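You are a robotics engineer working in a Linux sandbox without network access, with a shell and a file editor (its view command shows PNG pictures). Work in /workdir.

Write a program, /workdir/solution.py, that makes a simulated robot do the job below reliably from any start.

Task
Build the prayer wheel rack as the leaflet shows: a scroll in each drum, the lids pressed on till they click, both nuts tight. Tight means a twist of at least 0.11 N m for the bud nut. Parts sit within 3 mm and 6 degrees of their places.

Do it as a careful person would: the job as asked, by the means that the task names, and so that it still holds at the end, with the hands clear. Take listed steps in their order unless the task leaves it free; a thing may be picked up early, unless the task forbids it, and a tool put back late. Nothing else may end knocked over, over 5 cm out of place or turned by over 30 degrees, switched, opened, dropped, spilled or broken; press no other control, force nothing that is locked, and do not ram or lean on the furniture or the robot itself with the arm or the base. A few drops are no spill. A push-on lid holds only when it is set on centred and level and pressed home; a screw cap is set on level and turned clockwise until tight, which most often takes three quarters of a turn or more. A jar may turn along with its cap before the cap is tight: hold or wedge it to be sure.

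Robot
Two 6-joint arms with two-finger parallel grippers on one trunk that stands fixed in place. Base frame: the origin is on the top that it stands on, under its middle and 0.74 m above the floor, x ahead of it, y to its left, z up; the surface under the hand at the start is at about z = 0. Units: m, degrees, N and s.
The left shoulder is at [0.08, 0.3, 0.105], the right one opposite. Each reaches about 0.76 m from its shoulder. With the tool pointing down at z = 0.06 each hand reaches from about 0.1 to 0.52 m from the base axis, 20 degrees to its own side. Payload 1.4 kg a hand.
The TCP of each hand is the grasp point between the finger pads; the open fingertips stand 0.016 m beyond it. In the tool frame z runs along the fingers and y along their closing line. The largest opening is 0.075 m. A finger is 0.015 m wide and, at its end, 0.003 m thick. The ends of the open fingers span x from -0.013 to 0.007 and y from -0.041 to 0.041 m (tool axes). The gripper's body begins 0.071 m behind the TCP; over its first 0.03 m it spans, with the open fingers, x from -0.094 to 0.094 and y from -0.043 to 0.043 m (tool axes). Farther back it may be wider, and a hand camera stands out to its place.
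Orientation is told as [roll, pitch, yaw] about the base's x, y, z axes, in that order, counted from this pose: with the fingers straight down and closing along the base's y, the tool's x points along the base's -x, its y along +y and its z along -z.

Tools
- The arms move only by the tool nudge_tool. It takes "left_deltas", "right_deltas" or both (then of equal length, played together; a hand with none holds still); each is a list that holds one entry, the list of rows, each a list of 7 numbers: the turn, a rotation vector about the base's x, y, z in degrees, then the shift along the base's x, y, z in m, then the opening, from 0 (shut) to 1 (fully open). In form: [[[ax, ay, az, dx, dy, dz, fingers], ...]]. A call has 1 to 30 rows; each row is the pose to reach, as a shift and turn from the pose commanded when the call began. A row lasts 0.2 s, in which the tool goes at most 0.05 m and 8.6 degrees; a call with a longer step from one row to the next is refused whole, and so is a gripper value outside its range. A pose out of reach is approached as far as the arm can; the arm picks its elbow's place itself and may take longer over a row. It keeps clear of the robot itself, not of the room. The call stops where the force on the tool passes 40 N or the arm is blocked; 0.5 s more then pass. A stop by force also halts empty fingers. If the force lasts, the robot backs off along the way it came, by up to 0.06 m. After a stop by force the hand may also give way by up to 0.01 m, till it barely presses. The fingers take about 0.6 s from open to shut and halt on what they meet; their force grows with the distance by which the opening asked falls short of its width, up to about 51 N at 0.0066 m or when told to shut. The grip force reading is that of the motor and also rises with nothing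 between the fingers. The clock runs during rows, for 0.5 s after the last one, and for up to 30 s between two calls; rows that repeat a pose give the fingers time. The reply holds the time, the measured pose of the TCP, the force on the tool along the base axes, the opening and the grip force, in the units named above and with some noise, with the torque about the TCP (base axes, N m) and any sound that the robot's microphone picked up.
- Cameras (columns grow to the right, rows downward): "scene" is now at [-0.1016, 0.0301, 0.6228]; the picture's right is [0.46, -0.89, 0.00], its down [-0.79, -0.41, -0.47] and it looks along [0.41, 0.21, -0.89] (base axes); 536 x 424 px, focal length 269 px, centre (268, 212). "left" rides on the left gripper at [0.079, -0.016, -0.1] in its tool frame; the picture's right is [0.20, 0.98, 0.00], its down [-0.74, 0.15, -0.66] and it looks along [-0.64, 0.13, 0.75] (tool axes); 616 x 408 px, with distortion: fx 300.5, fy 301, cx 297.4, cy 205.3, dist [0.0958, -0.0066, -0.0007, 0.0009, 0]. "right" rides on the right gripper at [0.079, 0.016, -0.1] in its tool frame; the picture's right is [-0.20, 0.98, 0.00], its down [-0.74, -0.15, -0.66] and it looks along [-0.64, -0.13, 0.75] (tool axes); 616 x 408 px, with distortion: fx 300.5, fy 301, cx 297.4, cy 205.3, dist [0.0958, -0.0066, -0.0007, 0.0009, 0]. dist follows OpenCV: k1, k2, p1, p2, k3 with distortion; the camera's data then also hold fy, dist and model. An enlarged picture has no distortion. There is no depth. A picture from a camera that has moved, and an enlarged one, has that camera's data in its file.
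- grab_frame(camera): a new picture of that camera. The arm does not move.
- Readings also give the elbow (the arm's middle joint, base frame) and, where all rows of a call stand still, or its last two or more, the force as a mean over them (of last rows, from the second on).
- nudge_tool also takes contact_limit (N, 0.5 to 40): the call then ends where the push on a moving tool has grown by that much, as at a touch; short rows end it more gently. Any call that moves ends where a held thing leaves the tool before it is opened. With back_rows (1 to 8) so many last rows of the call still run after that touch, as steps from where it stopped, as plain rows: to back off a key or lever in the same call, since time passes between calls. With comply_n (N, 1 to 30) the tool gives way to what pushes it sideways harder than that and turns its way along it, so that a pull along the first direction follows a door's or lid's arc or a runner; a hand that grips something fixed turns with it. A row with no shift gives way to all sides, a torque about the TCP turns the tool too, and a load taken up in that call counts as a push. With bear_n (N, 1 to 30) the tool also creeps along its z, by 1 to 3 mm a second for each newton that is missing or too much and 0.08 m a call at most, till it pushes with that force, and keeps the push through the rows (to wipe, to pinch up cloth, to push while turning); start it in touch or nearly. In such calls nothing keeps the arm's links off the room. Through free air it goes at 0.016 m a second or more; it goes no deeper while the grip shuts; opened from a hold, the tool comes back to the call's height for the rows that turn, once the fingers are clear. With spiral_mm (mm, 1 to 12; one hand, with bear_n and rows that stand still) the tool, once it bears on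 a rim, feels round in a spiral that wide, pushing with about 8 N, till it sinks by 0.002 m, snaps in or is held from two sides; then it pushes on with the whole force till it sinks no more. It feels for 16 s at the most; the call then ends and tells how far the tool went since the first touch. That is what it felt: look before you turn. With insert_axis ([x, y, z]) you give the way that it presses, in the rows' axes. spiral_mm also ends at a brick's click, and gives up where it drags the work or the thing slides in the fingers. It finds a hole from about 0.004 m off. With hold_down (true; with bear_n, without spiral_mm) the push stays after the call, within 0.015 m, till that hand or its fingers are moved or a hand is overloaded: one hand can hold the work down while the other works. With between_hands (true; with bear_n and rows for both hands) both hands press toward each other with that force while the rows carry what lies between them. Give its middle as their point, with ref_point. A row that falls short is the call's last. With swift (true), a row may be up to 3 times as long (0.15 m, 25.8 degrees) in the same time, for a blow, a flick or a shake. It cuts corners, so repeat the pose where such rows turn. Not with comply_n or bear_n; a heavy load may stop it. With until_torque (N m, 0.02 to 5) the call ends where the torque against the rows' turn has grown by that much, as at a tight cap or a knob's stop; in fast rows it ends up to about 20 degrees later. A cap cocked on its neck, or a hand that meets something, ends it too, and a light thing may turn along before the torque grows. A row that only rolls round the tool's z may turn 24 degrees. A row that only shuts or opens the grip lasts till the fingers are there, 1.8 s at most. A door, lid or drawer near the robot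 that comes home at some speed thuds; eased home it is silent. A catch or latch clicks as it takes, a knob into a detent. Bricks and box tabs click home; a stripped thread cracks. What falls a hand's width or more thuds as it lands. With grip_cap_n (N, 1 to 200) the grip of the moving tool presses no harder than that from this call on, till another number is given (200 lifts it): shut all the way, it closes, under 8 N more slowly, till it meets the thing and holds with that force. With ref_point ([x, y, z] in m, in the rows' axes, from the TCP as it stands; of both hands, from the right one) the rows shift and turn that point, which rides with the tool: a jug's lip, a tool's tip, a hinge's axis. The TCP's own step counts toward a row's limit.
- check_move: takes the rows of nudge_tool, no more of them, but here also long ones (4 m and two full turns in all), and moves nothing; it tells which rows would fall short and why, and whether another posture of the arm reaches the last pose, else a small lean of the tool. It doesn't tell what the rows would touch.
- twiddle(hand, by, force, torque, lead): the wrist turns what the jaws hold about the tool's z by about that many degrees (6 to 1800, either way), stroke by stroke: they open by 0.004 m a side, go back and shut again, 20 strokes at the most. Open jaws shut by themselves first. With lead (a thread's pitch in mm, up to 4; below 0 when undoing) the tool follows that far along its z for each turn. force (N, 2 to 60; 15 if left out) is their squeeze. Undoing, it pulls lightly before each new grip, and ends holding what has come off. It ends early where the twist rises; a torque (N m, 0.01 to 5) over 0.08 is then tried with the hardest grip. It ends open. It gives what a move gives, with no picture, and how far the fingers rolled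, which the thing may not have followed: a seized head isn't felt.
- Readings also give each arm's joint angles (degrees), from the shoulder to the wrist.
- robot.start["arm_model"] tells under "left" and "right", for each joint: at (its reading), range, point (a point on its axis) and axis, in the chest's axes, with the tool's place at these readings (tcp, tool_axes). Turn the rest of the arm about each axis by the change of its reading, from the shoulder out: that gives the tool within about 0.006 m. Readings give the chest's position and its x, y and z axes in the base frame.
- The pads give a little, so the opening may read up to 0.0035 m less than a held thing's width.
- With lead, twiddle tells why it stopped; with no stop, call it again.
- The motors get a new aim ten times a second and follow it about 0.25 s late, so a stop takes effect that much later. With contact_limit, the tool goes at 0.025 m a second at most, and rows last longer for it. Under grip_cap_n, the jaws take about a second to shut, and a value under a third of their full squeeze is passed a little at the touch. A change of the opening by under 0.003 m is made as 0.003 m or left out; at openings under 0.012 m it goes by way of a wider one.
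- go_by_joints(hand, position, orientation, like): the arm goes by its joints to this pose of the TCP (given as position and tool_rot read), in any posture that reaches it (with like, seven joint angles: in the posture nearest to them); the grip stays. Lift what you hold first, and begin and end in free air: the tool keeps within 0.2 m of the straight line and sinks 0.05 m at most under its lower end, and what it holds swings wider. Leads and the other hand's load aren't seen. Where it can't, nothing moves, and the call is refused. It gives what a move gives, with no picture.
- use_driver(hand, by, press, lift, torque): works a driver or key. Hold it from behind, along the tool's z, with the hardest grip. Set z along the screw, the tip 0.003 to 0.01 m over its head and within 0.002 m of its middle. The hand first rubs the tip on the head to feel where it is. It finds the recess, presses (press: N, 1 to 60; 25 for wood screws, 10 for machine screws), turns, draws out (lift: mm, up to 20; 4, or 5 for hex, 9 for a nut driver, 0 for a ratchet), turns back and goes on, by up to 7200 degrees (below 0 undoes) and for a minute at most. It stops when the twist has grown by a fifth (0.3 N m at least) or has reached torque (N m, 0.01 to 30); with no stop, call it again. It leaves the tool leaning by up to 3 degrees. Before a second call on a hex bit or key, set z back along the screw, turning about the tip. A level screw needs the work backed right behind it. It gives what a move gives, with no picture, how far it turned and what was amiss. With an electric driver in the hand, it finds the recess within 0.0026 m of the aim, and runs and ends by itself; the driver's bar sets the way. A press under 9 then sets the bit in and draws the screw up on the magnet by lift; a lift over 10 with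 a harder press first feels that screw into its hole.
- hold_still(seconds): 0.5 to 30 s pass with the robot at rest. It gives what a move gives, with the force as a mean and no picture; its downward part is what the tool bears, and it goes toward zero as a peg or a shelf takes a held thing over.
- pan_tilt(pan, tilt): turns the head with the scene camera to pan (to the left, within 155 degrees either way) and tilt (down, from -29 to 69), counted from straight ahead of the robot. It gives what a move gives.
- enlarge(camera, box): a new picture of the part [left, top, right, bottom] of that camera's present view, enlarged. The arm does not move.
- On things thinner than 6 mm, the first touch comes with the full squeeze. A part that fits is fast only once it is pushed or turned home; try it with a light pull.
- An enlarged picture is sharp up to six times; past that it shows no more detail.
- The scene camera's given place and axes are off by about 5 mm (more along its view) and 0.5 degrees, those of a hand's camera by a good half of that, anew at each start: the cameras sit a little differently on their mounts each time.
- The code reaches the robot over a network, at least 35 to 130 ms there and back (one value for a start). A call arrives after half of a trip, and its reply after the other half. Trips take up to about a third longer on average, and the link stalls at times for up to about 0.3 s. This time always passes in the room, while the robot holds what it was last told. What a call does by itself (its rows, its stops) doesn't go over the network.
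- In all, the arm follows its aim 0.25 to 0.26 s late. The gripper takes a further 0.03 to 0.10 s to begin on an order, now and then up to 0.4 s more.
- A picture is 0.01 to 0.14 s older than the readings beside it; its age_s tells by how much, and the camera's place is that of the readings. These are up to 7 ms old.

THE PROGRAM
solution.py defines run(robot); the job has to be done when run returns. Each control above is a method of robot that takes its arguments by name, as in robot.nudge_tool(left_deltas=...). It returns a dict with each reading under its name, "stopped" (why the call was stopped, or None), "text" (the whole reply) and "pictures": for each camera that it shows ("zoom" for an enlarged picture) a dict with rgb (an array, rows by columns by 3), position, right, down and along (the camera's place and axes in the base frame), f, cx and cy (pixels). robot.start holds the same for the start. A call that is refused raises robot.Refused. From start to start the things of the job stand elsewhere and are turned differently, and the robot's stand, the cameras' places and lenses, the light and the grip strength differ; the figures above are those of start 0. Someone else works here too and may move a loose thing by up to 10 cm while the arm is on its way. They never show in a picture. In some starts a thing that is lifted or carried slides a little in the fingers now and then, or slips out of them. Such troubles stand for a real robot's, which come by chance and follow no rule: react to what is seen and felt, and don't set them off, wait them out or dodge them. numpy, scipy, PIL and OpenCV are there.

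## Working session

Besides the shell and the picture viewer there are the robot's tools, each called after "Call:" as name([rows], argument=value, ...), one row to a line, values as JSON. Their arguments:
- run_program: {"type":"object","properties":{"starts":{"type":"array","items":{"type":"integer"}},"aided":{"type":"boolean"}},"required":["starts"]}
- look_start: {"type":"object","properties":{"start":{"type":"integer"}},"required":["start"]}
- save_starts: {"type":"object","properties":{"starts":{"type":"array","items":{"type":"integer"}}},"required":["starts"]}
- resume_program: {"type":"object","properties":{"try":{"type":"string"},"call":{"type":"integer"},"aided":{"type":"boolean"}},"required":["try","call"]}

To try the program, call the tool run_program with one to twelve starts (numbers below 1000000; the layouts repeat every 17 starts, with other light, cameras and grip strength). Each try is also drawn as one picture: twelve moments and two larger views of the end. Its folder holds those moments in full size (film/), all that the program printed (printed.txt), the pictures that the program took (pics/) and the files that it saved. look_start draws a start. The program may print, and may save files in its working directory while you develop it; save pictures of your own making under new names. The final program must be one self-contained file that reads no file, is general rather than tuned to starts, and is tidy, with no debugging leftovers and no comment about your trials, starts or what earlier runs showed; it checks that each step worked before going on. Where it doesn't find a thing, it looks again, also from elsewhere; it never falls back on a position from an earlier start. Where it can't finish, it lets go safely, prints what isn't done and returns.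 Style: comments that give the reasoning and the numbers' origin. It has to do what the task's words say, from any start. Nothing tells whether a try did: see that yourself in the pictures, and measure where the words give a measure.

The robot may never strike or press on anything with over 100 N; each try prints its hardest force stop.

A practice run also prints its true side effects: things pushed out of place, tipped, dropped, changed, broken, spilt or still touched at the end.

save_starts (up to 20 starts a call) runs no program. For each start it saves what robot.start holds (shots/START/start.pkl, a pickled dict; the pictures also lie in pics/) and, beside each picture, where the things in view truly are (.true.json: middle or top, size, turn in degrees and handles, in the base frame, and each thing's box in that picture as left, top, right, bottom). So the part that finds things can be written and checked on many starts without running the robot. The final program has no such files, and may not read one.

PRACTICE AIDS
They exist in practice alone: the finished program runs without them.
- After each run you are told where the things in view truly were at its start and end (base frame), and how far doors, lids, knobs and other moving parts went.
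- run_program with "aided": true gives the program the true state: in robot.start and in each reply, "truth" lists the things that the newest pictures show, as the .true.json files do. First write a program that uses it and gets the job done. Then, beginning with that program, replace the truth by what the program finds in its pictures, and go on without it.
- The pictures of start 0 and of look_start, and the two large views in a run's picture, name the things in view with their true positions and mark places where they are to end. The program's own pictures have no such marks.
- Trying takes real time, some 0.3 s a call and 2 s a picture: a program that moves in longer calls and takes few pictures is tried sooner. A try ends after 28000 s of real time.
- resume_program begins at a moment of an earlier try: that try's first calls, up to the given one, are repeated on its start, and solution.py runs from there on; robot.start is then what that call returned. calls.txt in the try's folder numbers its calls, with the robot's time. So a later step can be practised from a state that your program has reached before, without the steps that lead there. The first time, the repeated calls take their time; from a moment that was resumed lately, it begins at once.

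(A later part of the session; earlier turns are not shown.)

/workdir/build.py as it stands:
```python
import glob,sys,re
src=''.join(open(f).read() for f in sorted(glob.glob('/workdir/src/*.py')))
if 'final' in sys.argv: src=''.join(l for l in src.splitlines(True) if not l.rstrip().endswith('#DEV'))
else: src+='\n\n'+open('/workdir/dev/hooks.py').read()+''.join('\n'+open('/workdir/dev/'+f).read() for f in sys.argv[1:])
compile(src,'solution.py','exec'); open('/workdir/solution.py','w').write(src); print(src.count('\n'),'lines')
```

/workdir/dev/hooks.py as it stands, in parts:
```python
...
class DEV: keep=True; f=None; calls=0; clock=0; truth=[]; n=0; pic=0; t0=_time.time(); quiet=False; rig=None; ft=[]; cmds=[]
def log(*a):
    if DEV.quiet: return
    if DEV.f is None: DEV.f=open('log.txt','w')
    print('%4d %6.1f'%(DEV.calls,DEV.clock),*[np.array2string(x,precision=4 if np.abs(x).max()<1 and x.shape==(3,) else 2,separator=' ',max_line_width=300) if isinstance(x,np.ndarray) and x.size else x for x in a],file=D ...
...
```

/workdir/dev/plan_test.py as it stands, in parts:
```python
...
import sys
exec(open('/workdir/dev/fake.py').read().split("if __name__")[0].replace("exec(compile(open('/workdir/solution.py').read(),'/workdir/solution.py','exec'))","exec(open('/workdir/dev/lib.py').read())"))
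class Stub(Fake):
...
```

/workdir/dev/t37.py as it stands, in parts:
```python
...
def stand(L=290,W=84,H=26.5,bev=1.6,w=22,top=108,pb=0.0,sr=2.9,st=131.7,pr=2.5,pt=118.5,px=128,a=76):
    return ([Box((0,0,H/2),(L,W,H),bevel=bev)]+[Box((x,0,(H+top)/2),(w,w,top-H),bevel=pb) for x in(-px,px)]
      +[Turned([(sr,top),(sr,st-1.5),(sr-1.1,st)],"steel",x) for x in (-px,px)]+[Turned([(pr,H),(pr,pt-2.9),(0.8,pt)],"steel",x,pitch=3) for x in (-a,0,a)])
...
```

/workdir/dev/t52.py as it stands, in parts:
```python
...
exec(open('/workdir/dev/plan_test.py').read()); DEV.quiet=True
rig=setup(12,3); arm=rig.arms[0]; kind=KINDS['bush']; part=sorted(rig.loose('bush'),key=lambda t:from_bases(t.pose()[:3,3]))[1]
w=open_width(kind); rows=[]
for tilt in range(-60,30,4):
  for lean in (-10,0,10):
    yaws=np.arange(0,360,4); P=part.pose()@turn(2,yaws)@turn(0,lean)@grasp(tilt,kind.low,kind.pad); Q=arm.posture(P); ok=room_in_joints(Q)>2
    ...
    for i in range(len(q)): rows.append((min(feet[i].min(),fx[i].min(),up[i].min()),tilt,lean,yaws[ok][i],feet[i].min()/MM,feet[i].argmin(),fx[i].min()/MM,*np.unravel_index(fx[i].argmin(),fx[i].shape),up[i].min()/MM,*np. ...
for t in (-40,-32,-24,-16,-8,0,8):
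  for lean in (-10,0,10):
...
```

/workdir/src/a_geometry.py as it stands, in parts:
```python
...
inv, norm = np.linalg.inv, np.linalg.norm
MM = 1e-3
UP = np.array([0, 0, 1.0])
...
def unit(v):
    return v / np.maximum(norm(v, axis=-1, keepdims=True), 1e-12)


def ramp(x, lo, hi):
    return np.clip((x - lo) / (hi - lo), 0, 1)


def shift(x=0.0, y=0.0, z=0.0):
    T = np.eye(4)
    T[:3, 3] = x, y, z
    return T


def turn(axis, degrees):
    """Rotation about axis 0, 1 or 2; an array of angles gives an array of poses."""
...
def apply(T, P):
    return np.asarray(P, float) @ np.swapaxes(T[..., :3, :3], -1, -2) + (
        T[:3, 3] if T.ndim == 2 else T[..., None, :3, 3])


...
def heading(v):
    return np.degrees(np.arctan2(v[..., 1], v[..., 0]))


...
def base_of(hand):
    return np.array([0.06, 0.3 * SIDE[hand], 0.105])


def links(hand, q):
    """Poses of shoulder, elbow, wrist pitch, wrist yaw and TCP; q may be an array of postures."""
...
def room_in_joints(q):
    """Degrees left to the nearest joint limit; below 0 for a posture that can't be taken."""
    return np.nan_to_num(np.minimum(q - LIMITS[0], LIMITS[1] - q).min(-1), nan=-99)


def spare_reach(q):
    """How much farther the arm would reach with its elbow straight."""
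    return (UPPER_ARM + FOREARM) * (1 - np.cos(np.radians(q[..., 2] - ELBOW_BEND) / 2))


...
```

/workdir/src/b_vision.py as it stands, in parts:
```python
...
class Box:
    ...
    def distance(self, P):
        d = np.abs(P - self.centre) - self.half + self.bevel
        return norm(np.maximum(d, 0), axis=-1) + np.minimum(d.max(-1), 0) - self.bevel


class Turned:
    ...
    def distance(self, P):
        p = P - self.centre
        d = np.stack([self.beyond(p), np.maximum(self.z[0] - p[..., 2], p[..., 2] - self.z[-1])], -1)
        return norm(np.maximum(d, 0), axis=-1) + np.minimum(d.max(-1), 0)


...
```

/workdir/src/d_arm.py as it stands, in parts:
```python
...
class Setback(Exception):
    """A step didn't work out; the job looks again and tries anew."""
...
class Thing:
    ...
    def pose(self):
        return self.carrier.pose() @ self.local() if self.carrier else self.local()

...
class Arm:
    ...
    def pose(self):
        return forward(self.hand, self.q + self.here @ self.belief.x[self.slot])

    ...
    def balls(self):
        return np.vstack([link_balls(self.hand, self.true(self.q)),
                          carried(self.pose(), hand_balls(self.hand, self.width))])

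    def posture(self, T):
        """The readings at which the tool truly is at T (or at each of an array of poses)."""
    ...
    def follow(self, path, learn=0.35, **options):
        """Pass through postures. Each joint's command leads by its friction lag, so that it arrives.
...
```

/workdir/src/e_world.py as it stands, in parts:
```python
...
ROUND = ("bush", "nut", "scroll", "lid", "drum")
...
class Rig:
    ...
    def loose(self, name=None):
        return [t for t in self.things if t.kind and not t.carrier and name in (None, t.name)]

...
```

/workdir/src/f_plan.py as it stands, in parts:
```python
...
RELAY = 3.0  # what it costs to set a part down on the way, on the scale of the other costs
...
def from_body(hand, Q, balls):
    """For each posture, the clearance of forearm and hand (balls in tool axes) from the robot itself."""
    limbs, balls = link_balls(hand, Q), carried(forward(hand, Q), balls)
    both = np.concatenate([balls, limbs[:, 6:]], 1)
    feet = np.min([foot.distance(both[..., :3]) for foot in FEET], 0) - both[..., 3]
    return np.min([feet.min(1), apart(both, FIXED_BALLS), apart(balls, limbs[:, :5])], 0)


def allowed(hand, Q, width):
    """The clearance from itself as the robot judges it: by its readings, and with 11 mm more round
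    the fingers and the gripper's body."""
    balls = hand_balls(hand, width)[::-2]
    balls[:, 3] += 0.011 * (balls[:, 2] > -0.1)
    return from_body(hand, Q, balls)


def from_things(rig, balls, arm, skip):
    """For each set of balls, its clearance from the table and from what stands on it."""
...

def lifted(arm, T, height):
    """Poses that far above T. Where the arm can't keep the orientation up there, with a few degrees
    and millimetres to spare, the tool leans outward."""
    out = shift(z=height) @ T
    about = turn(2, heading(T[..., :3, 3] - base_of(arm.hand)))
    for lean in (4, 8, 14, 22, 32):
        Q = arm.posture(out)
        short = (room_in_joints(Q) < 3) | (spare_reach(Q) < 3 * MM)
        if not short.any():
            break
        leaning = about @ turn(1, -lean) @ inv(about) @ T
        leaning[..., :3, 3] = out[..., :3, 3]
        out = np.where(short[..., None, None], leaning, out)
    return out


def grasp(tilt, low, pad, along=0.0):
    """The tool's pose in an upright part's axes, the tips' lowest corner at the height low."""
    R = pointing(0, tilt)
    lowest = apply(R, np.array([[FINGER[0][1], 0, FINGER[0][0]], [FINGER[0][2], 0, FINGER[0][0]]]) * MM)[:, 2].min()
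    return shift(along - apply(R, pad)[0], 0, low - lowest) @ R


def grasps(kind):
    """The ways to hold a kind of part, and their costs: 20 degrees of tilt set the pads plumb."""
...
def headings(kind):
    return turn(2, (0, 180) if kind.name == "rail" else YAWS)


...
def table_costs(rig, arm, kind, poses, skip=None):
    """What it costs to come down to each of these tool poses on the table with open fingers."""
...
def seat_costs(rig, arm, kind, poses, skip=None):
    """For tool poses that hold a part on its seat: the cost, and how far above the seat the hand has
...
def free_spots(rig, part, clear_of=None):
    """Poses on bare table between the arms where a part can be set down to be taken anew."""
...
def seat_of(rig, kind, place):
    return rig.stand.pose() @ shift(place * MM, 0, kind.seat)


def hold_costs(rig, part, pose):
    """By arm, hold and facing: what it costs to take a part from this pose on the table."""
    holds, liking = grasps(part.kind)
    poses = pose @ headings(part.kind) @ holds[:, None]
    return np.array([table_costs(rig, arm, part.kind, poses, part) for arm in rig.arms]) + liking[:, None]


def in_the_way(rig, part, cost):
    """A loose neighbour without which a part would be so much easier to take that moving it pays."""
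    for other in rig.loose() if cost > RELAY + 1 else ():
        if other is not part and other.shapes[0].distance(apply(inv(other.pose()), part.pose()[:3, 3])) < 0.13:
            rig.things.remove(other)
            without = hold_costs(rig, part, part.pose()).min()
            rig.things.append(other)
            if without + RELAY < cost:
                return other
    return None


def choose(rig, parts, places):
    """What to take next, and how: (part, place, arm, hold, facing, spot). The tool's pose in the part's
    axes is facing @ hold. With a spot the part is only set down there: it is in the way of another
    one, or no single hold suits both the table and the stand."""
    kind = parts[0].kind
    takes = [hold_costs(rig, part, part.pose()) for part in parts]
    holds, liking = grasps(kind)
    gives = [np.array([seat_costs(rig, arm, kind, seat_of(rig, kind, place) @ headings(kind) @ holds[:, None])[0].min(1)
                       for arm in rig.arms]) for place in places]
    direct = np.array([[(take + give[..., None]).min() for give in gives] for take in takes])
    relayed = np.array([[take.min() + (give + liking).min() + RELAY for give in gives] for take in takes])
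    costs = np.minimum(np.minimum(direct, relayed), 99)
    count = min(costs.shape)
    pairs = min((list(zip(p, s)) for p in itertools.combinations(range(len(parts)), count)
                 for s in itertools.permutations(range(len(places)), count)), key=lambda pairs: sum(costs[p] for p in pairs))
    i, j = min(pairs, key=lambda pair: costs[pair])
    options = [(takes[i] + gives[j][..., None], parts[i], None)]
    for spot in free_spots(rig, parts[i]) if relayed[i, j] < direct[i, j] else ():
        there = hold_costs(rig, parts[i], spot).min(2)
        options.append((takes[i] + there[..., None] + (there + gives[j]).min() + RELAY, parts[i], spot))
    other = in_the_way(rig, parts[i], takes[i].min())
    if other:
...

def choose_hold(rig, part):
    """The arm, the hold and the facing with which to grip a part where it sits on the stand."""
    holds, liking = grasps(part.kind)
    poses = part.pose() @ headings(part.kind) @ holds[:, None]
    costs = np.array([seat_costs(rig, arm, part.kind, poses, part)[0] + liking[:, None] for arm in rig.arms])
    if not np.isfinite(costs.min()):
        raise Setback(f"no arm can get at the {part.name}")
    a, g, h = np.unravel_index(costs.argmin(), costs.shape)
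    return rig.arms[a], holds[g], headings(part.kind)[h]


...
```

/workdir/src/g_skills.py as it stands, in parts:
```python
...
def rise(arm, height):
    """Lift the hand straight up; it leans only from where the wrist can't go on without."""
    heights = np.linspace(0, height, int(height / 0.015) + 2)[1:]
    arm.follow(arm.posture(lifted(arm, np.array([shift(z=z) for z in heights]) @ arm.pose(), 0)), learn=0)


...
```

```bash
cd /workdir; python - <<'EOF'
import sys; sys.path.insert(0,'/workdir/dev'); from ed import *
cut('f_plan.py','def hold_costs(','def choose_hold','''def hold_costs(rig, part, pose):
    """By arm and hold: what it costs to take a part from this pose on the table, and with which
    facing. In a tight corner finer steps are tried, and a sideways lean, which the pads square out."""
    holds, liking = grasps(part.kind)
    facings, extra = headings(part.kind), 0.0
    for _ in range(1 + (part.name in ROUND)):
        poses = pose @ facings @ holds[:, None]
        costs = np.array([table_costs(rig, arm, part.kind, poses, part) for arm in rig.arms]) + liking[:, None] + extra
        best = costs.min(2), facings[costs.argmin(2)]
        if costs.min() < 2.5:
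            break
        leans, pivot = np.repeat([0, -6, 6], 60), shift(z=part.kind.low)
        facings, extra = turn(2, np.arange(180) * 6) @ pivot @ turn(0, leans) @ inv(pivot), np.abs(leans) / 6
    return best


def in_the_way(rig, part, cost):
    """A loose neighbour without which a part would be so much easier to take that moving it pays."""
    for other in rig.loose() if cost > RELAY + 1 else ():
        if other is not part and other.shapes[0].distance(apply(inv(other.pose()), part.pose()[:3, 3])) < 0.13:
            rig.things.remove(other)
            without = hold_costs(rig, part, part.pose())[0].min()
            rig.things.append(other)
            if without + RELAY < cost:
                return other
    return None


def choose(rig, parts, places):
    """What to take next, and how: (part, place, arm, hold, facing, spot). The tool's pose in the part's
    axes is facing @ hold. With a spot the part is only set down there: it is in the way of another
    one, or no single hold suits both the table and the stand."""
    kind = parts[0].kind
    takes, facings = zip(*(hold_costs(rig, part, part.pose()) for part in parts))
    holds, liking = grasps(kind)
    gives = [np.array([seat_costs(rig, arm, kind, seat_of(rig, kind, place) @ headings(kind) @ holds[:, None])[0].min(1)
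                       for arm in rig.arms]) for place in places]
    direct = np.array([[(take + give).min() for give in gives] for take in takes])
    relayed = np.array([[take.min() + (give + liking).min() + RELAY for give in gives] for take in takes])
    costs = np.minimum(np.minimum(direct, relayed), 99)
    count = min(costs.shape)
    pairs = min((list(zip(p, s)) for p in itertools.combinations(range(len(parts)), count)
                 for s in itertools.permutations(range(len(places)), count)), key=lambda pairs: sum(costs[p] for p in pairs))
    i, j = min(pairs, key=lambda pair: costs[pair])
    options = [(takes[i] + gives[j], facings[i], parts[i], None)]
    for spot in free_spots(rig, parts[i]) if relayed[i, j] < direct[i, j] else ():
        there = hold_costs(rig, parts[i], spot)[0]
        options.append((takes[i] + there + (there + gives[j]).min() + RELAY, facings[i], parts[i], spot))
    other = in_the_way(rig, parts[i], takes[i].min())
    if other:
        take, facing = hold_costs(rig, other, other.pose())
        options += [(take + hold_costs(rig, other, spot)[0], facing, other, spot)
                    for spot in free_spots(rig, other, clear_of=parts[i])]
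    total, facing, part, spot = min(options, key=lambda option: option[0].min())
    a, g = np.unravel_index(total.argmin(), total.shape)
    log("PLAN", part.name, part.pose()[:3, 3], places[j], rig.arms[a].hand, "grasp", g, "facing %.0f lean %.0f" % (heading(facing[a, g][:, 0]), 57.3 * facing[a, g][2, 1]), "cost %.2f take %.2f give %.2f" % (total.min(), takes[i].min(), gives[j].min()), None if spot is None else spot[:2, 3], other and other.name)  #DEV
    if not np.isfinite(total.min()):
        raise Setback(f"no arm can take the {kind.name} to its place")
    return part, places[j], rig.arms[a], grasps(part.kind)[0][g], facing[a, g], spot


''')
EOF
export OMP_NUM_THREADS=1; (echo 12 3; echo 5 1; echo 5 4; echo 12 4; echo 9 4; echo 8 4; echo 4 4; echo 12 5 ) | xargs -P2 -L1 python dev/plan_test.py 2>&1 | sort -n | cut -c1-250;  grep -h PLAN fake/p{12_3,5_1,5_4,12_4,9_4,8_4,4_4,12_5}/log.txt | grep -E -v "lean -?0 cost [0-3].* None None"| cut -c1-170 | head -20
```

```text
                                                                ~~~~~~^^^^^^^^^^^^^^^^^^^
                                                           ~~~~~^^^^^
           ~~~~~~~~~^^^^^
    advance(rig, kind, setbacks)
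    def reach_for(rig,arm,part,goal): WIDTH[0]=part.kind.width; _reach(rig,arm,part,goal)
    grip(rig, arm, part, hold, facing)
    r=Fake.nudge_tool(s,**k); r['heard']='snap' if WIDTH[0]==KINDS['lid'].width else None; return r
    reach_for(rig, arm, part, lambda height=0.0: shift(z=height) @ part.pose() @ facing @ hold)
    reply = getattr(self.robot, name)(**arguments)
    reply = self.rig.call("nudge_tool", **{self.hand + "_deltas": self.rows(commands)}, **options)
    return arm.swing(way)
    self.follow(np.vstack([path[:-1], last + 0.6 * (path[-1] - last), path[-1]]))
    self.nudge(part[:count], **options)
    take(rig, arm, part, hold, facing)
    travel(rig, arm, arm.posture(lifted(arm, goal(), 0.06)))
    whole = self.send(commands[1:] + commands[-1:], **options)
    with contextlib.redirect_stdout(io.StringIO()) as out: build(rig); stow(rig)
    ~~~~^^^^^^^^^^^^^^^^^^^^^^^^^^^^^^
    ~~~~^^^^^^^^^^^^^^^^^^^^^^^^^^^^^^
    ~~~~~~^^^^^^^^^^^^^^^^^^^^^^^^^^^^^^^^^^^^^^^^^^^^^^^^^^
    ~~~~~~~^^^^^^^^^^^^^^^^^^^^^
    ~~~~~~~~~^^^^^^^^^^^^^^^^^^^^^^^^^^^^^^^^^^^^^^^^^^^^^^^^^^^^^^^^^^^^^^^^^^^^^^^^^^^^^^^^^^
    ~~~~~~~~~~^^^^^^^^^^^^^^^^^^^^^^^^^
    ~~~~~~~~~~~^^^^^^^^^^^^^^^^^^^^^^^^^^^^^^^^^^^^^^^^^^^^^^^^^^^^^^^^^^^^^^^^^^
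  File "/workdir/dev/plan_test.py", line 20, in reach_for
  File "/workdir/dev/plan_test.py", line 51, in <module>
  File "/workdir/dev/plan_test.py", line 8, in nudge_tool
  File "/workdir/src/d_arm.py", line 207, in nudge
  File "/workdir/src/d_arm.py", line 220, in send
  File "/workdir/src/d_arm.py", line 256, in follow
  File "/workdir/src/d_arm.py", line 278, in swing
  File "/workdir/src/e_world.py", line 51, in call
  File "/workdir/src/f_plan.py", line 316, in travel
  File "/workdir/src/g_skills.py", line 60, in reach_for
  File "/workdir/src/g_skills.py", line 72, in grip
  File "/workdir/src/g_skills.py", line 83, in take
  File "/workdir/src/h_job.py", line 145, in build
  File "/workdir/src/h_job.py", line 92, in advance
  File "<string>", line 63, in aim
  File "<string>", line 72, in nudge_tool
AssertionError: [-119.995  -17.497   63.915  206.872   -5.817  144.889]
Traceback (most recent call last):
5 1 done 15 clock 342 real 36 
5 4 done 2 clock 58 real 45 bush: no arm can take the bush to its place | bush: no arm can take the bush to its place | bush: no arm can take the bush to its place | bush: no arm can take the bush to its place | bush: no arm can take the bush to its 
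8 4 done 15 clock 342 real 28 
9 4 done 15 clock 372 real 37 
12 3 done 15 clock 351 real 36 
12 4 done 15 clock 354 real 29 
12 5 done 15 clock 353 real 30 
  48   47.4 PLAN bush [0.1338 0.3716 0.    ] 0 left grasp 1 facing -30 lean -6 cost 6.24 take 4.15 give 0.77 None None
  48   50.8 PLAN bush [0.147 0.295 0.   ] 76 left grasp 1 facing -102 lean -6 cost 9.21 take 5.50 give 0.76 None None
  48   52.8 PLAN bush [0.147 0.295 0.   ] -76 left grasp 0 facing 0 lean 0 cost inf take inf give 0.94 None None
  54   58.4 PLAN bush [0.147 0.295 0.   ] -76 left grasp 0 facing 0 lean 0 cost inf take inf give 0.94 None None
  54   58.4 PLAN bush [0.147 0.295 0.   ] -76 left grasp 0 facing 0 lean 0 cost inf take inf give 0.94 None None
  54   58.4 PLAN bush [0.147 0.295 0.   ] -76 left grasp 0 facing 0 lean 0 cost inf take inf give 0.94 None None
  54   58.4 PLAN bush [0.147 0.295 0.   ] -76 left grasp 0 facing 0 lean 0 cost inf take inf give 0.94 None None
  54   58.4 PLAN bush [0.147 0.295 0.   ] -76 left grasp 0 facing 0 lean 0 cost inf take inf give 0.94 None None
  54   58.4 PLAN bush [0.147 0.295 0.   ] -76 left grasp 0 facing 0 lean 0 cost inf take inf give 0.94 None None
  54   58.4 PLAN bush [0.147 0.295 0.   ] -76 left grasp 0 facing 0 lean 0 cost inf take inf give 0.94 None None
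  54   58.4 PLAN bush [0.147 0.295 0.   ] -76 left grasp 0 facing 0 lean 0 cost inf take inf give 0.94 None None
  54   58.4 PLAN bush [0.147 0.295 0.   ] -76 left grasp 0 facing 0 lean 0 cost inf take inf give 0.94 None None
  54   58.4 PLAN bush [0.147 0.295 0.   ] -76 left grasp 0 facing 0 lean 0 cost inf take inf give 0.94 None None
  54   58.4 PLAN bush [0.147 0.295 0.   ] -76 left grasp 0 facing 0 lean 0 cost inf take inf give 0.94 None None
  54   58.4 PLAN bush [0.147 0.295 0.   ] -76 left grasp 0 facing 0 lean 0 cost inf take inf give 0.94 None None
  54   58.4 PLAN bush [0.147 0.295 0.   ] -76 left grasp 0 facing 0 lean 0 cost inf take inf give 0.94 None None
  48   52.2 PLAN bush [0.1338 0.3716 0.    ] -76 left grasp 3 facing 84 lean 0 cost 4.52 take 1.72 give 0.78 None None
 180  179.0 PLAN scroll [ 0.1928 -0.4051  0.    ] -76 right grasp 4 facing -72 lean 0 cost 5.59 take 0.18 give 2.05 [ 0.21 -0.09] None
 114  112.0 PLAN drum [ 0.668 -0.67   0.   ] 76 right grasp 11 facing -114 lean 0 cost 7.74 take 7.17 give 0.17 None None
  48   51.8 PLAN bush [0.141 0.25  0.   ] -76 left grasp 2 facing 60 lean 0 cost 4.60 take 1.15 give 0.76 None None
```

```bash
cd /workdir; tail -4 fake/p4_4/log.txt | cut -c1-200; sed -i 's/rig=setup(12,3)/rig=setup(5,4)/; s/:3,3\]))\[1\]/:3,3]))[0]/; s/(-10,0,10)/(-12,-6,0,6,12)/g; s/for t in (-40,-32,-24,-16,-8,0,8)/for t in (-48,-40,-32,-24,-12)/; s/^print({i.*/print(rig.belief.x[arm.slot][:13].round(3))/' dev/t52.py; python dev/t52.py; python dev/t51.py 5 bush 4 0 rail | cut -c1-120
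```

```text
  92   89.6 PLAN drum [ 0.013 -0.175  0.   ] -76 left grasp 7 facing 0 lean 0 cost 2.73 take 0.35 give 0.32 None None
  92   89.6 travel right try 0 rows 18 room 0.048 [0.04 0.08] [-60.   -16.38  99.02  75.37  -0.     0.  ]
  95   93.8 follow right miss [-0.   -0.02 -0.02  0.03  0.   -0.  ] mm [-0.0604  0.1046  0.1186] way [-1. -1.  1.  1.  1.  1.] 
  95   93.8 travel left try 2 rows 94 room 0.012 [0.08 0.03] [-100.75   25.52   81.78   45.8    30.96   38.93]
0.012 tilt -48 lean -12 yaw 124 feet 12 (65) fixed 16 (65,2) upper 16 (0,1) [-47.  22. 136.  71.   9. -28.]
0.004 tilt -48 lean -6 yaw 120 feet 8 (20) fixed 15 (62,2) upper 4 (0,1) [-53.  20. 137.  69.  12. -23.]
0.001 tilt -48 lean 0 yaw 264 feet 2 (64) fixed 10 (52,2) upper 1 (0,1) [ 49.  17. 141.  68. -15.  10.]
0.009 tilt -48 lean 6 yaw 232 feet 10 (64) fixed 17 (64,2) upper 9 (0,1) [ 22.  23. 134.  71.  -8.  11.]
0.016 tilt -48 lean 12 yaw 216 feet 16 (64) fixed 22 (64,2) upper 16 (0,1) [  8.  25. 131.  73.  -2.  14.]
0.012 tilt -40 lean -12 yaw 120 feet 12 (65) fixed 16 (29,3) upper 19 (0,1) [-47.  13. 139.  69.   9. -32.]
0.005 tilt -40 lean -6 yaw 120 feet 9 (20) fixed 14 (29,3) upper 5 (0,1) [-51.  11. 140.  68.  11. -26.]
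0.003 tilt -40 lean 0 yaw 264 feet 3 (64) fixed 6 (4,3) upper 4 (0,1) [ 48.   7. 144.  67. -14.  13.]
0.009 tilt -40 lean 6 yaw 236 feet 10 (64) fixed 17 (64,2) upper 9 (0,1) [ 23.  13. 137.  69.  -7.  14.]
0.015 tilt -40 lean 12 yaw 220 feet 16 (64) fixed 21 (64,2) upper 15 (0,1) [  9.  16. 134.  71.  -2.  16.]
0.012 tilt -32 lean -12 yaw 124 feet 12 (65) fixed 12 (24,3) upper 20 (0,0) [-41.   5. 141.  68.   6. -35.]
0.007 tilt -32 lean -6 yaw 120 feet 11 (25) fixed 7 (24,3) upper 8 (0,0) [-48.   2. 143.  67.   9. -30.]
0.004 tilt -32 lean 0 yaw 256 feet 5 (64) fixed 4 (4,3) upper 5 (0,0) [ 39.  -1. 145.  66. -12.  15.]
0.011 tilt -32 lean 6 yaw 236 feet 11 (64) fixed 17 (64,2) upper 11 (0,0) [ 21.   4. 140.  68.  -6.  16.]
0.015 tilt -32 lean 12 yaw 224 feet 15 (64) fixed 20 (64,2) upper 17 (0,0) [  9.   8. 138.  69.  -1.  19.]
0.011 tilt -24 lean -12 yaw 136 feet 12 (65) fixed 11 (24,3) upper 13 (0,0) [-29.  -2. 142.  67.   2. -35.]
0.005 tilt -24 lean -6 yaw 128 feet 11 (65) fixed 5 (24,3) upper 5 (0,0) [-39.  -6. 144.  66.   6. -31.]
0.000 tilt -24 lean 0 yaw 244 feet 9 (64) fixed 4 (4,3) upper 0 (0,0) [ 29.  -8. 145.  66.  -8.  15.]
0.009 tilt -24 lean 6 yaw 240 feet 10 (64) fixed 9 (4,3) upper 12 (0,0) [ 21.  -5. 143.  66.  -5.  21.]
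0.015 tilt -24 lean 12 yaw 228 feet 15 (64) fixed 20 (64,2) upper 17 (0,0) [  8.  -1. 141.  67.  -0.  24.]
0.003 tilt -12 lean -12 yaw 148 feet 13 (65) fixed 3 (6,3) upper 4 (0,0) [-16. -14. 145.  66.  -4. -37.]
-0.004 tilt -12 lean -6 yaw 140 feet 12 (65) fixed -4 (6,3) upper -1 (0,0) [-26. -18. 147.  65.   1. -33.]
-0.006 tilt -12 lean 0 yaw 232 feet 13 (64) fixed -4 (4,3) upper -6 (0,0) [ 17. -21. 148.  65.  -4.  16.]
0.001 tilt -12 lean 6 yaw 228 feet 15 (64) fixed 1 (4,3) upper 4 (0,0) [  8. -18. 146.  65.   0.  22.]
0.007 tilt -12 lean 12 yaw 220 feet 19 (64) fixed 7 (4,3) upper 10 (0,0) [ -3. -14. 145.  66.   5.  26.]
[-1.088 -2.437  0.476  1.627  0.017  4.225  0.856 -2.153 -1.418  2.732  0.02   0.006 -0.013]
[0.147 0.295 0.   ] [('stand', array([0.296, 0.26 ]), -87), ('rail', array([0.197, 0.27 ]), -90), ('lid', array([0.13 , 
[-1.088 -2.437  0.476  1.627  0.017  4.225  0.856 -2.153 -1.418  2.732  0.02   0.006 -0.013]
left
 tilt -36 yaw 258 allowed 4 true 30 things 0 room 0 top -12 margin 23 [ 38.   7. 141.  65. -14.  20.]
 tilt -30 yaw 252 allowed 3 true 27 things 8 room 3 top -10 margin 24 [ 33.   2. 142.  64. -12.  21.]
 tilt -42 yaw 264 allowed 3 true 30 things 2 room 2 top -14 margin 23 [ 44.  13. 141.  65. -17.  19.]
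 tilt -36 yaw 252 allowed 2 true 27 things -5 room -5 top -10 margin 23 [ 34.   9. 140.  65. -13.  19.]
 tilt -24 yaw 246 allowed 2 true 23 things 11 room 2 top -8 margin 25 [ 27.  -4. 144.  63.  -9.  22.]
 tilt -30 yaw 234 allowed -4 true 17 things -1 room -4 top -5 margin 23 [ 22.   5. 139.  65.  -8.  15.]
 tilt -12 yaw 234 allowed -6 true 11 things 13 room -6 top -4 margin 27 [ 17. -17. 147.  61.  -5.  22.]
 tilt -18 yaw 240 allowed -2 true 18 things 13 room -2 top -6 margin 26 [ 22. -10. 145.  62.  -7.  22.]
 tilt -18 yaw 234 allowed -6 true 12 things 13 room -6 top -4 margin 26 [ 19.  -9. 145.  62.  -6.  19.]
 tilt -24 yaw 234 allowed -6 true 14 things 9 room -6 top -4 margin 25 [ 21.  -2. 142.  63.  -7.  17.]
[-0.812 -0.021  0.104  1.61  -2.971  0.181  3.472  1.492  0.341  3.183  0.008  0.015  0.008]
right
 tilt -48 yaw 156 allowed 9 true 40 things -26 room -26 top -12 margin 5 [  67.   69.   43.   52.   46. -113.]
 tilt -42 yaw 156 allowed 9 true 40 things -19 room -19 top -13 margin 6 [  68.   71.   35.   60.   40. -112.]
 tilt -36 yaw 156 allowed 10 true 37 things -6 room -6 top -14 margin 2 [  69.   79.   16.   73.   34. -112.]
 tilt 54 yaw 336 allowed 5 true 33 things -22 room -22 top -11 margin 16 [71. 70. 30. 55. 49. 58.]
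 tilt -54 yaw 156 allowed 9 true 40 things -25 room -25 top -15 margin 4 [  66.   68.   49.   44.   51. -114.]
 tilt -36 yaw 156 allowed 10 true 37 things -6 room -6 top -14 margin 2 [  69.   79.   16.   73.   34. -112.]
 tilt 48 yaw 330 allowed -5 true 20 things -9 room -9 top -15 margin 22 [73. 65. 36. 51. 41. 52.]
 tilt 54 yaw 330 allowed 3 true 29 things -16 room -16 top -13 margin 35 [72. 60. 49. 39. 46. 50.]
 tilt 54 yaw 324 allowed -0 true 24 things -16 room -16 top -15 margin 45 [72. 55. 60. 28. 43. 42.]
 tilt 54 yaw 318 allowed -4 true 20 things -16 room -16 top -17 margin 50 [73. 51. 68. 20. 38. 35.]
```

```bash
cd /workdir; for d in runs/022_*; do grep -h calib $d/log.txt | awk 'NR==3||NR==6' | sed 's/play.*//; s/  */ /g' | cut -c1-130; done | head -24
```

```text
 76 52.4 calib left zero [-0.68 -0.24 -0.84 -2.55 1.05 2.71] sag [-0.31 -0.14 0.28 0.1 ] offset [-16.62 5.86 -2.16] 
 40 35.6 calib left zero [ 0.13 1.16 -1.52 -2.78 0.62 -1.55] sag [ 0.61 -0.23 0.47 0.02] offset [-21.29 -1.2 -0.35] 
 49 53.0 calib right zero [-1.12 0.19 0.39 2.33 0.48 5.61] sag [-1.71 1.25 1.17 -0.33] offset [ 8.02 5.44 -0.12] 
 69 46.4 calib left zero [ 1.1 1.09 -0.05 0.78 -3.06 -1.33] sag [ 0.39 0.67 0.56 -0.57] offset [2.6 5.66 0.41] 
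 78 65.0 calib right zero [-1.08 0.36 -0.21 -1.67 -0.06 3.64] sag [-0.52 0.21 -0.33 -1.23] offset [-9.41 3.37 -0.55] 
 39 39.5 calib left zero [-0.36 0.27 0.37 3.27 0.11 -2.9 ] sag [-0.94 0.96 0.45 -0.6 ] offset [13.68 -0.5 -3.31] 
 46 58.4 calib right zero [-0.1 0.13 -1.64 -2.22 -0.59 -0.06] sag [-0.74 -0.75 0.32 0.88] offset [-18.67 3.23 -4.88] 
 92 52.6 calib left zero [-0.22 0.45 -1.17 -2.13 -0.78 -1.46] sag [-0.73 -0.55 -0.3 -2.45] offset [-14.04 1.09 -2.46] 
 115 73.3 calib right zero [-0.64 0.7 -0.23 0.45 0.74 0.71] sag [-0.24 0.53 0.7 0.89] offset [-1.13 -0.33 -0.85] 
 61 40.3 calib left zero [ 0.26 0.13 0.02 1.82 0.5 -0.75] sag [-0.27 0.11 0.43 -3.25] offset [ 6.45 -1.74 -0.85] 
 69 57.4 calib right zero [ 0.92 0.94 2.47 2.43 -1.49 3.88] sag [0.28 3.51 1.17 0.35] offset [22.1 2.84 10.05] 
 52 38.1 calib left zero [ 0.1 -0.01 -0.03 0.79 -0.42 1.05] sag [-0.9 0.43 0.1 -0.92] offset [ 4.55 2.02 -2.04] 
 62 54.6 calib right zero [ 0.36 -1.44 1.57 5.58 -1.03 2.45] sag [ 1.66 -0.38 0.39 0.75] offset [30.12 2.91 -3.65] 
 54 40.6 calib left zero [-0.67 -0.05 0.05 -2.68 1.99 -3.42] sag [-0.1 0.56 0.61 1.71] offset [-12.38 -3.72 2.62] 
 63 59.1 calib right zero [ 0.19 0.09 -0.32 0.24 -1.4 -1.91] sag [ 0.7 -0.26 -0.19 0.05] offset [-1.49 -0.96 -0.94] 
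 62 45.1 calib left zero [ 0.73 1.16 -0.89 0.35 1.09 -0.83] sag [-1.42 -0.82 0.08 1.29] offset [-9.35 2.76 -2.96] 
 69 61.4 calib right zero [ 1.41 1.57 -2.09 1.1 -2.53 -0.86] sag [-1.68 1.07 2.66 1.04] offset [ 0.398 -0.0086 -0.8688] 
 53 37.5 calib left zero [ 0.04 -0.02 -0.1 0.95 -1.16 1.31] sag [-0.5 0.5 0.57 -0.73] offset [ 2.84 1.61 -0.43] 
 61 52.9 calib right zero [-0.65 -0.15 -0.59 2.29 2.58 1.23] sag [ 3.07 0.36 0.47 -0.06] offset [ 4.82 -5.11 -1.72] 
 61 46.7 calib left zero [-0.82 -1.46 1.2 3.22 2.02 1.64] sag [ 3.05 1.56 -0.4 -0.15] offset [15.78 -5.17 0.22] 
 70 61.6 calib right zero [-0.65 0. -0.16 1.11 3.13 0.03] sag [-0.13 0.14 0.36 0.29] offset [ 1.86 -4.17 -2.66] 
```

```bash
cd /workdir; python - <<'EOF'
import sys; sys.path.insert(0,'/workdir/dev'); from ed import *
cut('f_plan.py','def lifted(','def grasp(','''def lifted(arm, T, height):
    """Poses that far above T (either may be an array). Where the arm can't keep the orientation up
    there, with a few degrees and millimetres to spare, the tool leans outward. Close to the arm's
    own base it also moves outward, once the fingers are clear, or the camera would meet the arm."""
    height, away = np.asarray(height)[..., None], (T[..., :3, 3] - base_of(arm.hand)) * [1, 1, 0]
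    out, about = T + 0 * height[..., None], turn(2, heading(away))
    out[..., :3, 3] += height * UP + unit(away) * np.clip(height - 0.03, 0, 0.03) * ramp(norm(away, axis=-1)[..., None], 0.14, 0.11)
    for lean in (4, 8, 14, 22, 32):
        Q = arm.posture(out)
        short = (room_in_joints(Q) < 3) | (spare_reach(Q) < 3 * MM)
        if not short.any():
            break
        out[..., :3, :3] = np.where(short[..., None, None], about @ turn(1, -lean) @ inv(about) @ T, out)[..., :3, :3]
    return out


''')
sub('g_skills.py','''    heights = np.linspace(0, height, int(height / 0.015) + 2)[1:]
    arm.follow(arm.posture(lifted(arm, np.array([shift(z=z) for z in heights]) @ arm.pose(), 0)), learn=0)
''','''    arm.follow(arm.posture(lifted(arm, arm.pose(), np.linspace(0, height, int(height / 0.015) + 2)[1:])), learn=0)
''')
sub('f_plan.py','''    balls[:, 3] += 0.011 * (balls[:, 2] > -0.1)
    return from_body(hand, Q, balls)
''','''    balls[:, 3] += 0.011 * (balls[:, 2] > -0.1)
    # A wrist over the base's axis would leave open which way the base joint turns.
    wrist = apply(turn(2, -Q[:, 0]), links(hand, Q)[3][:, None, :3, 3] - base_of(hand))[:, 0, 0]
    return np.minimum(from_body(hand, Q, balls), wrist - 0.02)
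''')
EOF
export OMP_NUM_THREADS=1; (echo 5 4; echo 4 4; echo 5 5; echo 5 6; echo 12 6; echo 9 6; echo 14 2; echo 0 2 ) | xargs -P2 -L1 python dev/plan_test.py 2>&1 | tail -12 | cut -c1-250;  grep -h PLAN fake/p{5_4,4_4,5_5,5_6,12_6,9_6,14_2,0_2}/log.txt | grep -E -v "lean -?0 cost [0-3].* None None"| cut -c1-170 | uniq | head -20
```

```text
4 4 done 15 clock 345 real 35 
5 4 done 15 clock 372 real 39 
5 5 done 15 clock 353 real 34 
5 6 done 15 clock 348 real 32 
12 6 done 15 clock 352 real 31 
9 6 done 15 clock 369 real 36 
14 2 done 15 clock 353 real 33 
0 2 done 15 clock 358 real 30 
  48   51.8 PLAN rail [0.197 0.27  0.   ] 76 left grasp 9 facing 0 lean 0 cost 1.35 take inf give 0.76 [ 0.15 -0.03] rail
  68   71.6 PLAN bush [0.147 0.295 0.   ] 76 left grasp 0 facing 120 lean -6 cost 7.35 take 3.87 give 0.76 None None
 119  118.4 PLAN drum [ 0.752 -0.379  0.   ] 0 right grasp 11 facing -126 lean 0 cost 6.59 take 4.53 give 0.78 None None
 335  310.8 PLAN nut [ 0.6555 -0.535   0.    ] 128 right grasp 7 facing -24 lean 0 cost 4.04 take 2.81 give 1.17 None None
  48   51.4 PLAN bush [0.147 0.295 0.   ] 76 left grasp 2 facing -126 lean 0 cost 6.00 take 3.49 give 0.76 None None
  48   51.8 PLAN bush [0.147 0.295 0.   ] -76 left grasp 3 facing -132 lean 6 cost 5.86 take 2.81 give 0.76 None None
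 180  177.2 PLAN scroll [ 0.1928 -0.4051  0.    ] -76 right grasp 4 facing -72 lean 0 cost 5.55 take 0.13 give 2.05 [ 0.21 -0.09] None
```

```bash
cd /workdir; python build.py && cp -r src bak/src_025 && export OMP_NUM_THREADS=1 && timeout 500 python dev/fake.py 1 2>&1 | tail -22 | cut -c1-160
```

```text
2097 lines
lid: the right hand doesn't come to rest at the stand
seated lid -76 off [ 2.055 -1.535 -8.185]
rail: the rail isn't seen where it was
rail: the rail isn't seen where it was
seated rail 0 off [ 1.017  0.017 -0.259]
nut: the nut didn't come to stand on the rail
nut: the nut didn't come to stand on the rail
put nut [ 0.15   0.089 -0.003]
nut: the stand isn't seen where it was
nut: the nut didn't come to stand on the rail
put nut [ 0.178 -0.18  -0.004]
nut: the stand isn't seen where it was
nut: the nut didn't come to stand on the rail
put nut [ 0.178 -0.18  -0.004]
nut: the stand isn't seen where it was
nut: the nut didn't come to stand on the rail
put nut [ 0.178 -0.18  -0.005]
nut: the stand isn't seen where it was
nut: the nut didn't come to stand on the rail
put nut [ 0.178 -0.18  -0.005]
Not done: 2 x nut
clock 1034 calls 1703 real 227
```

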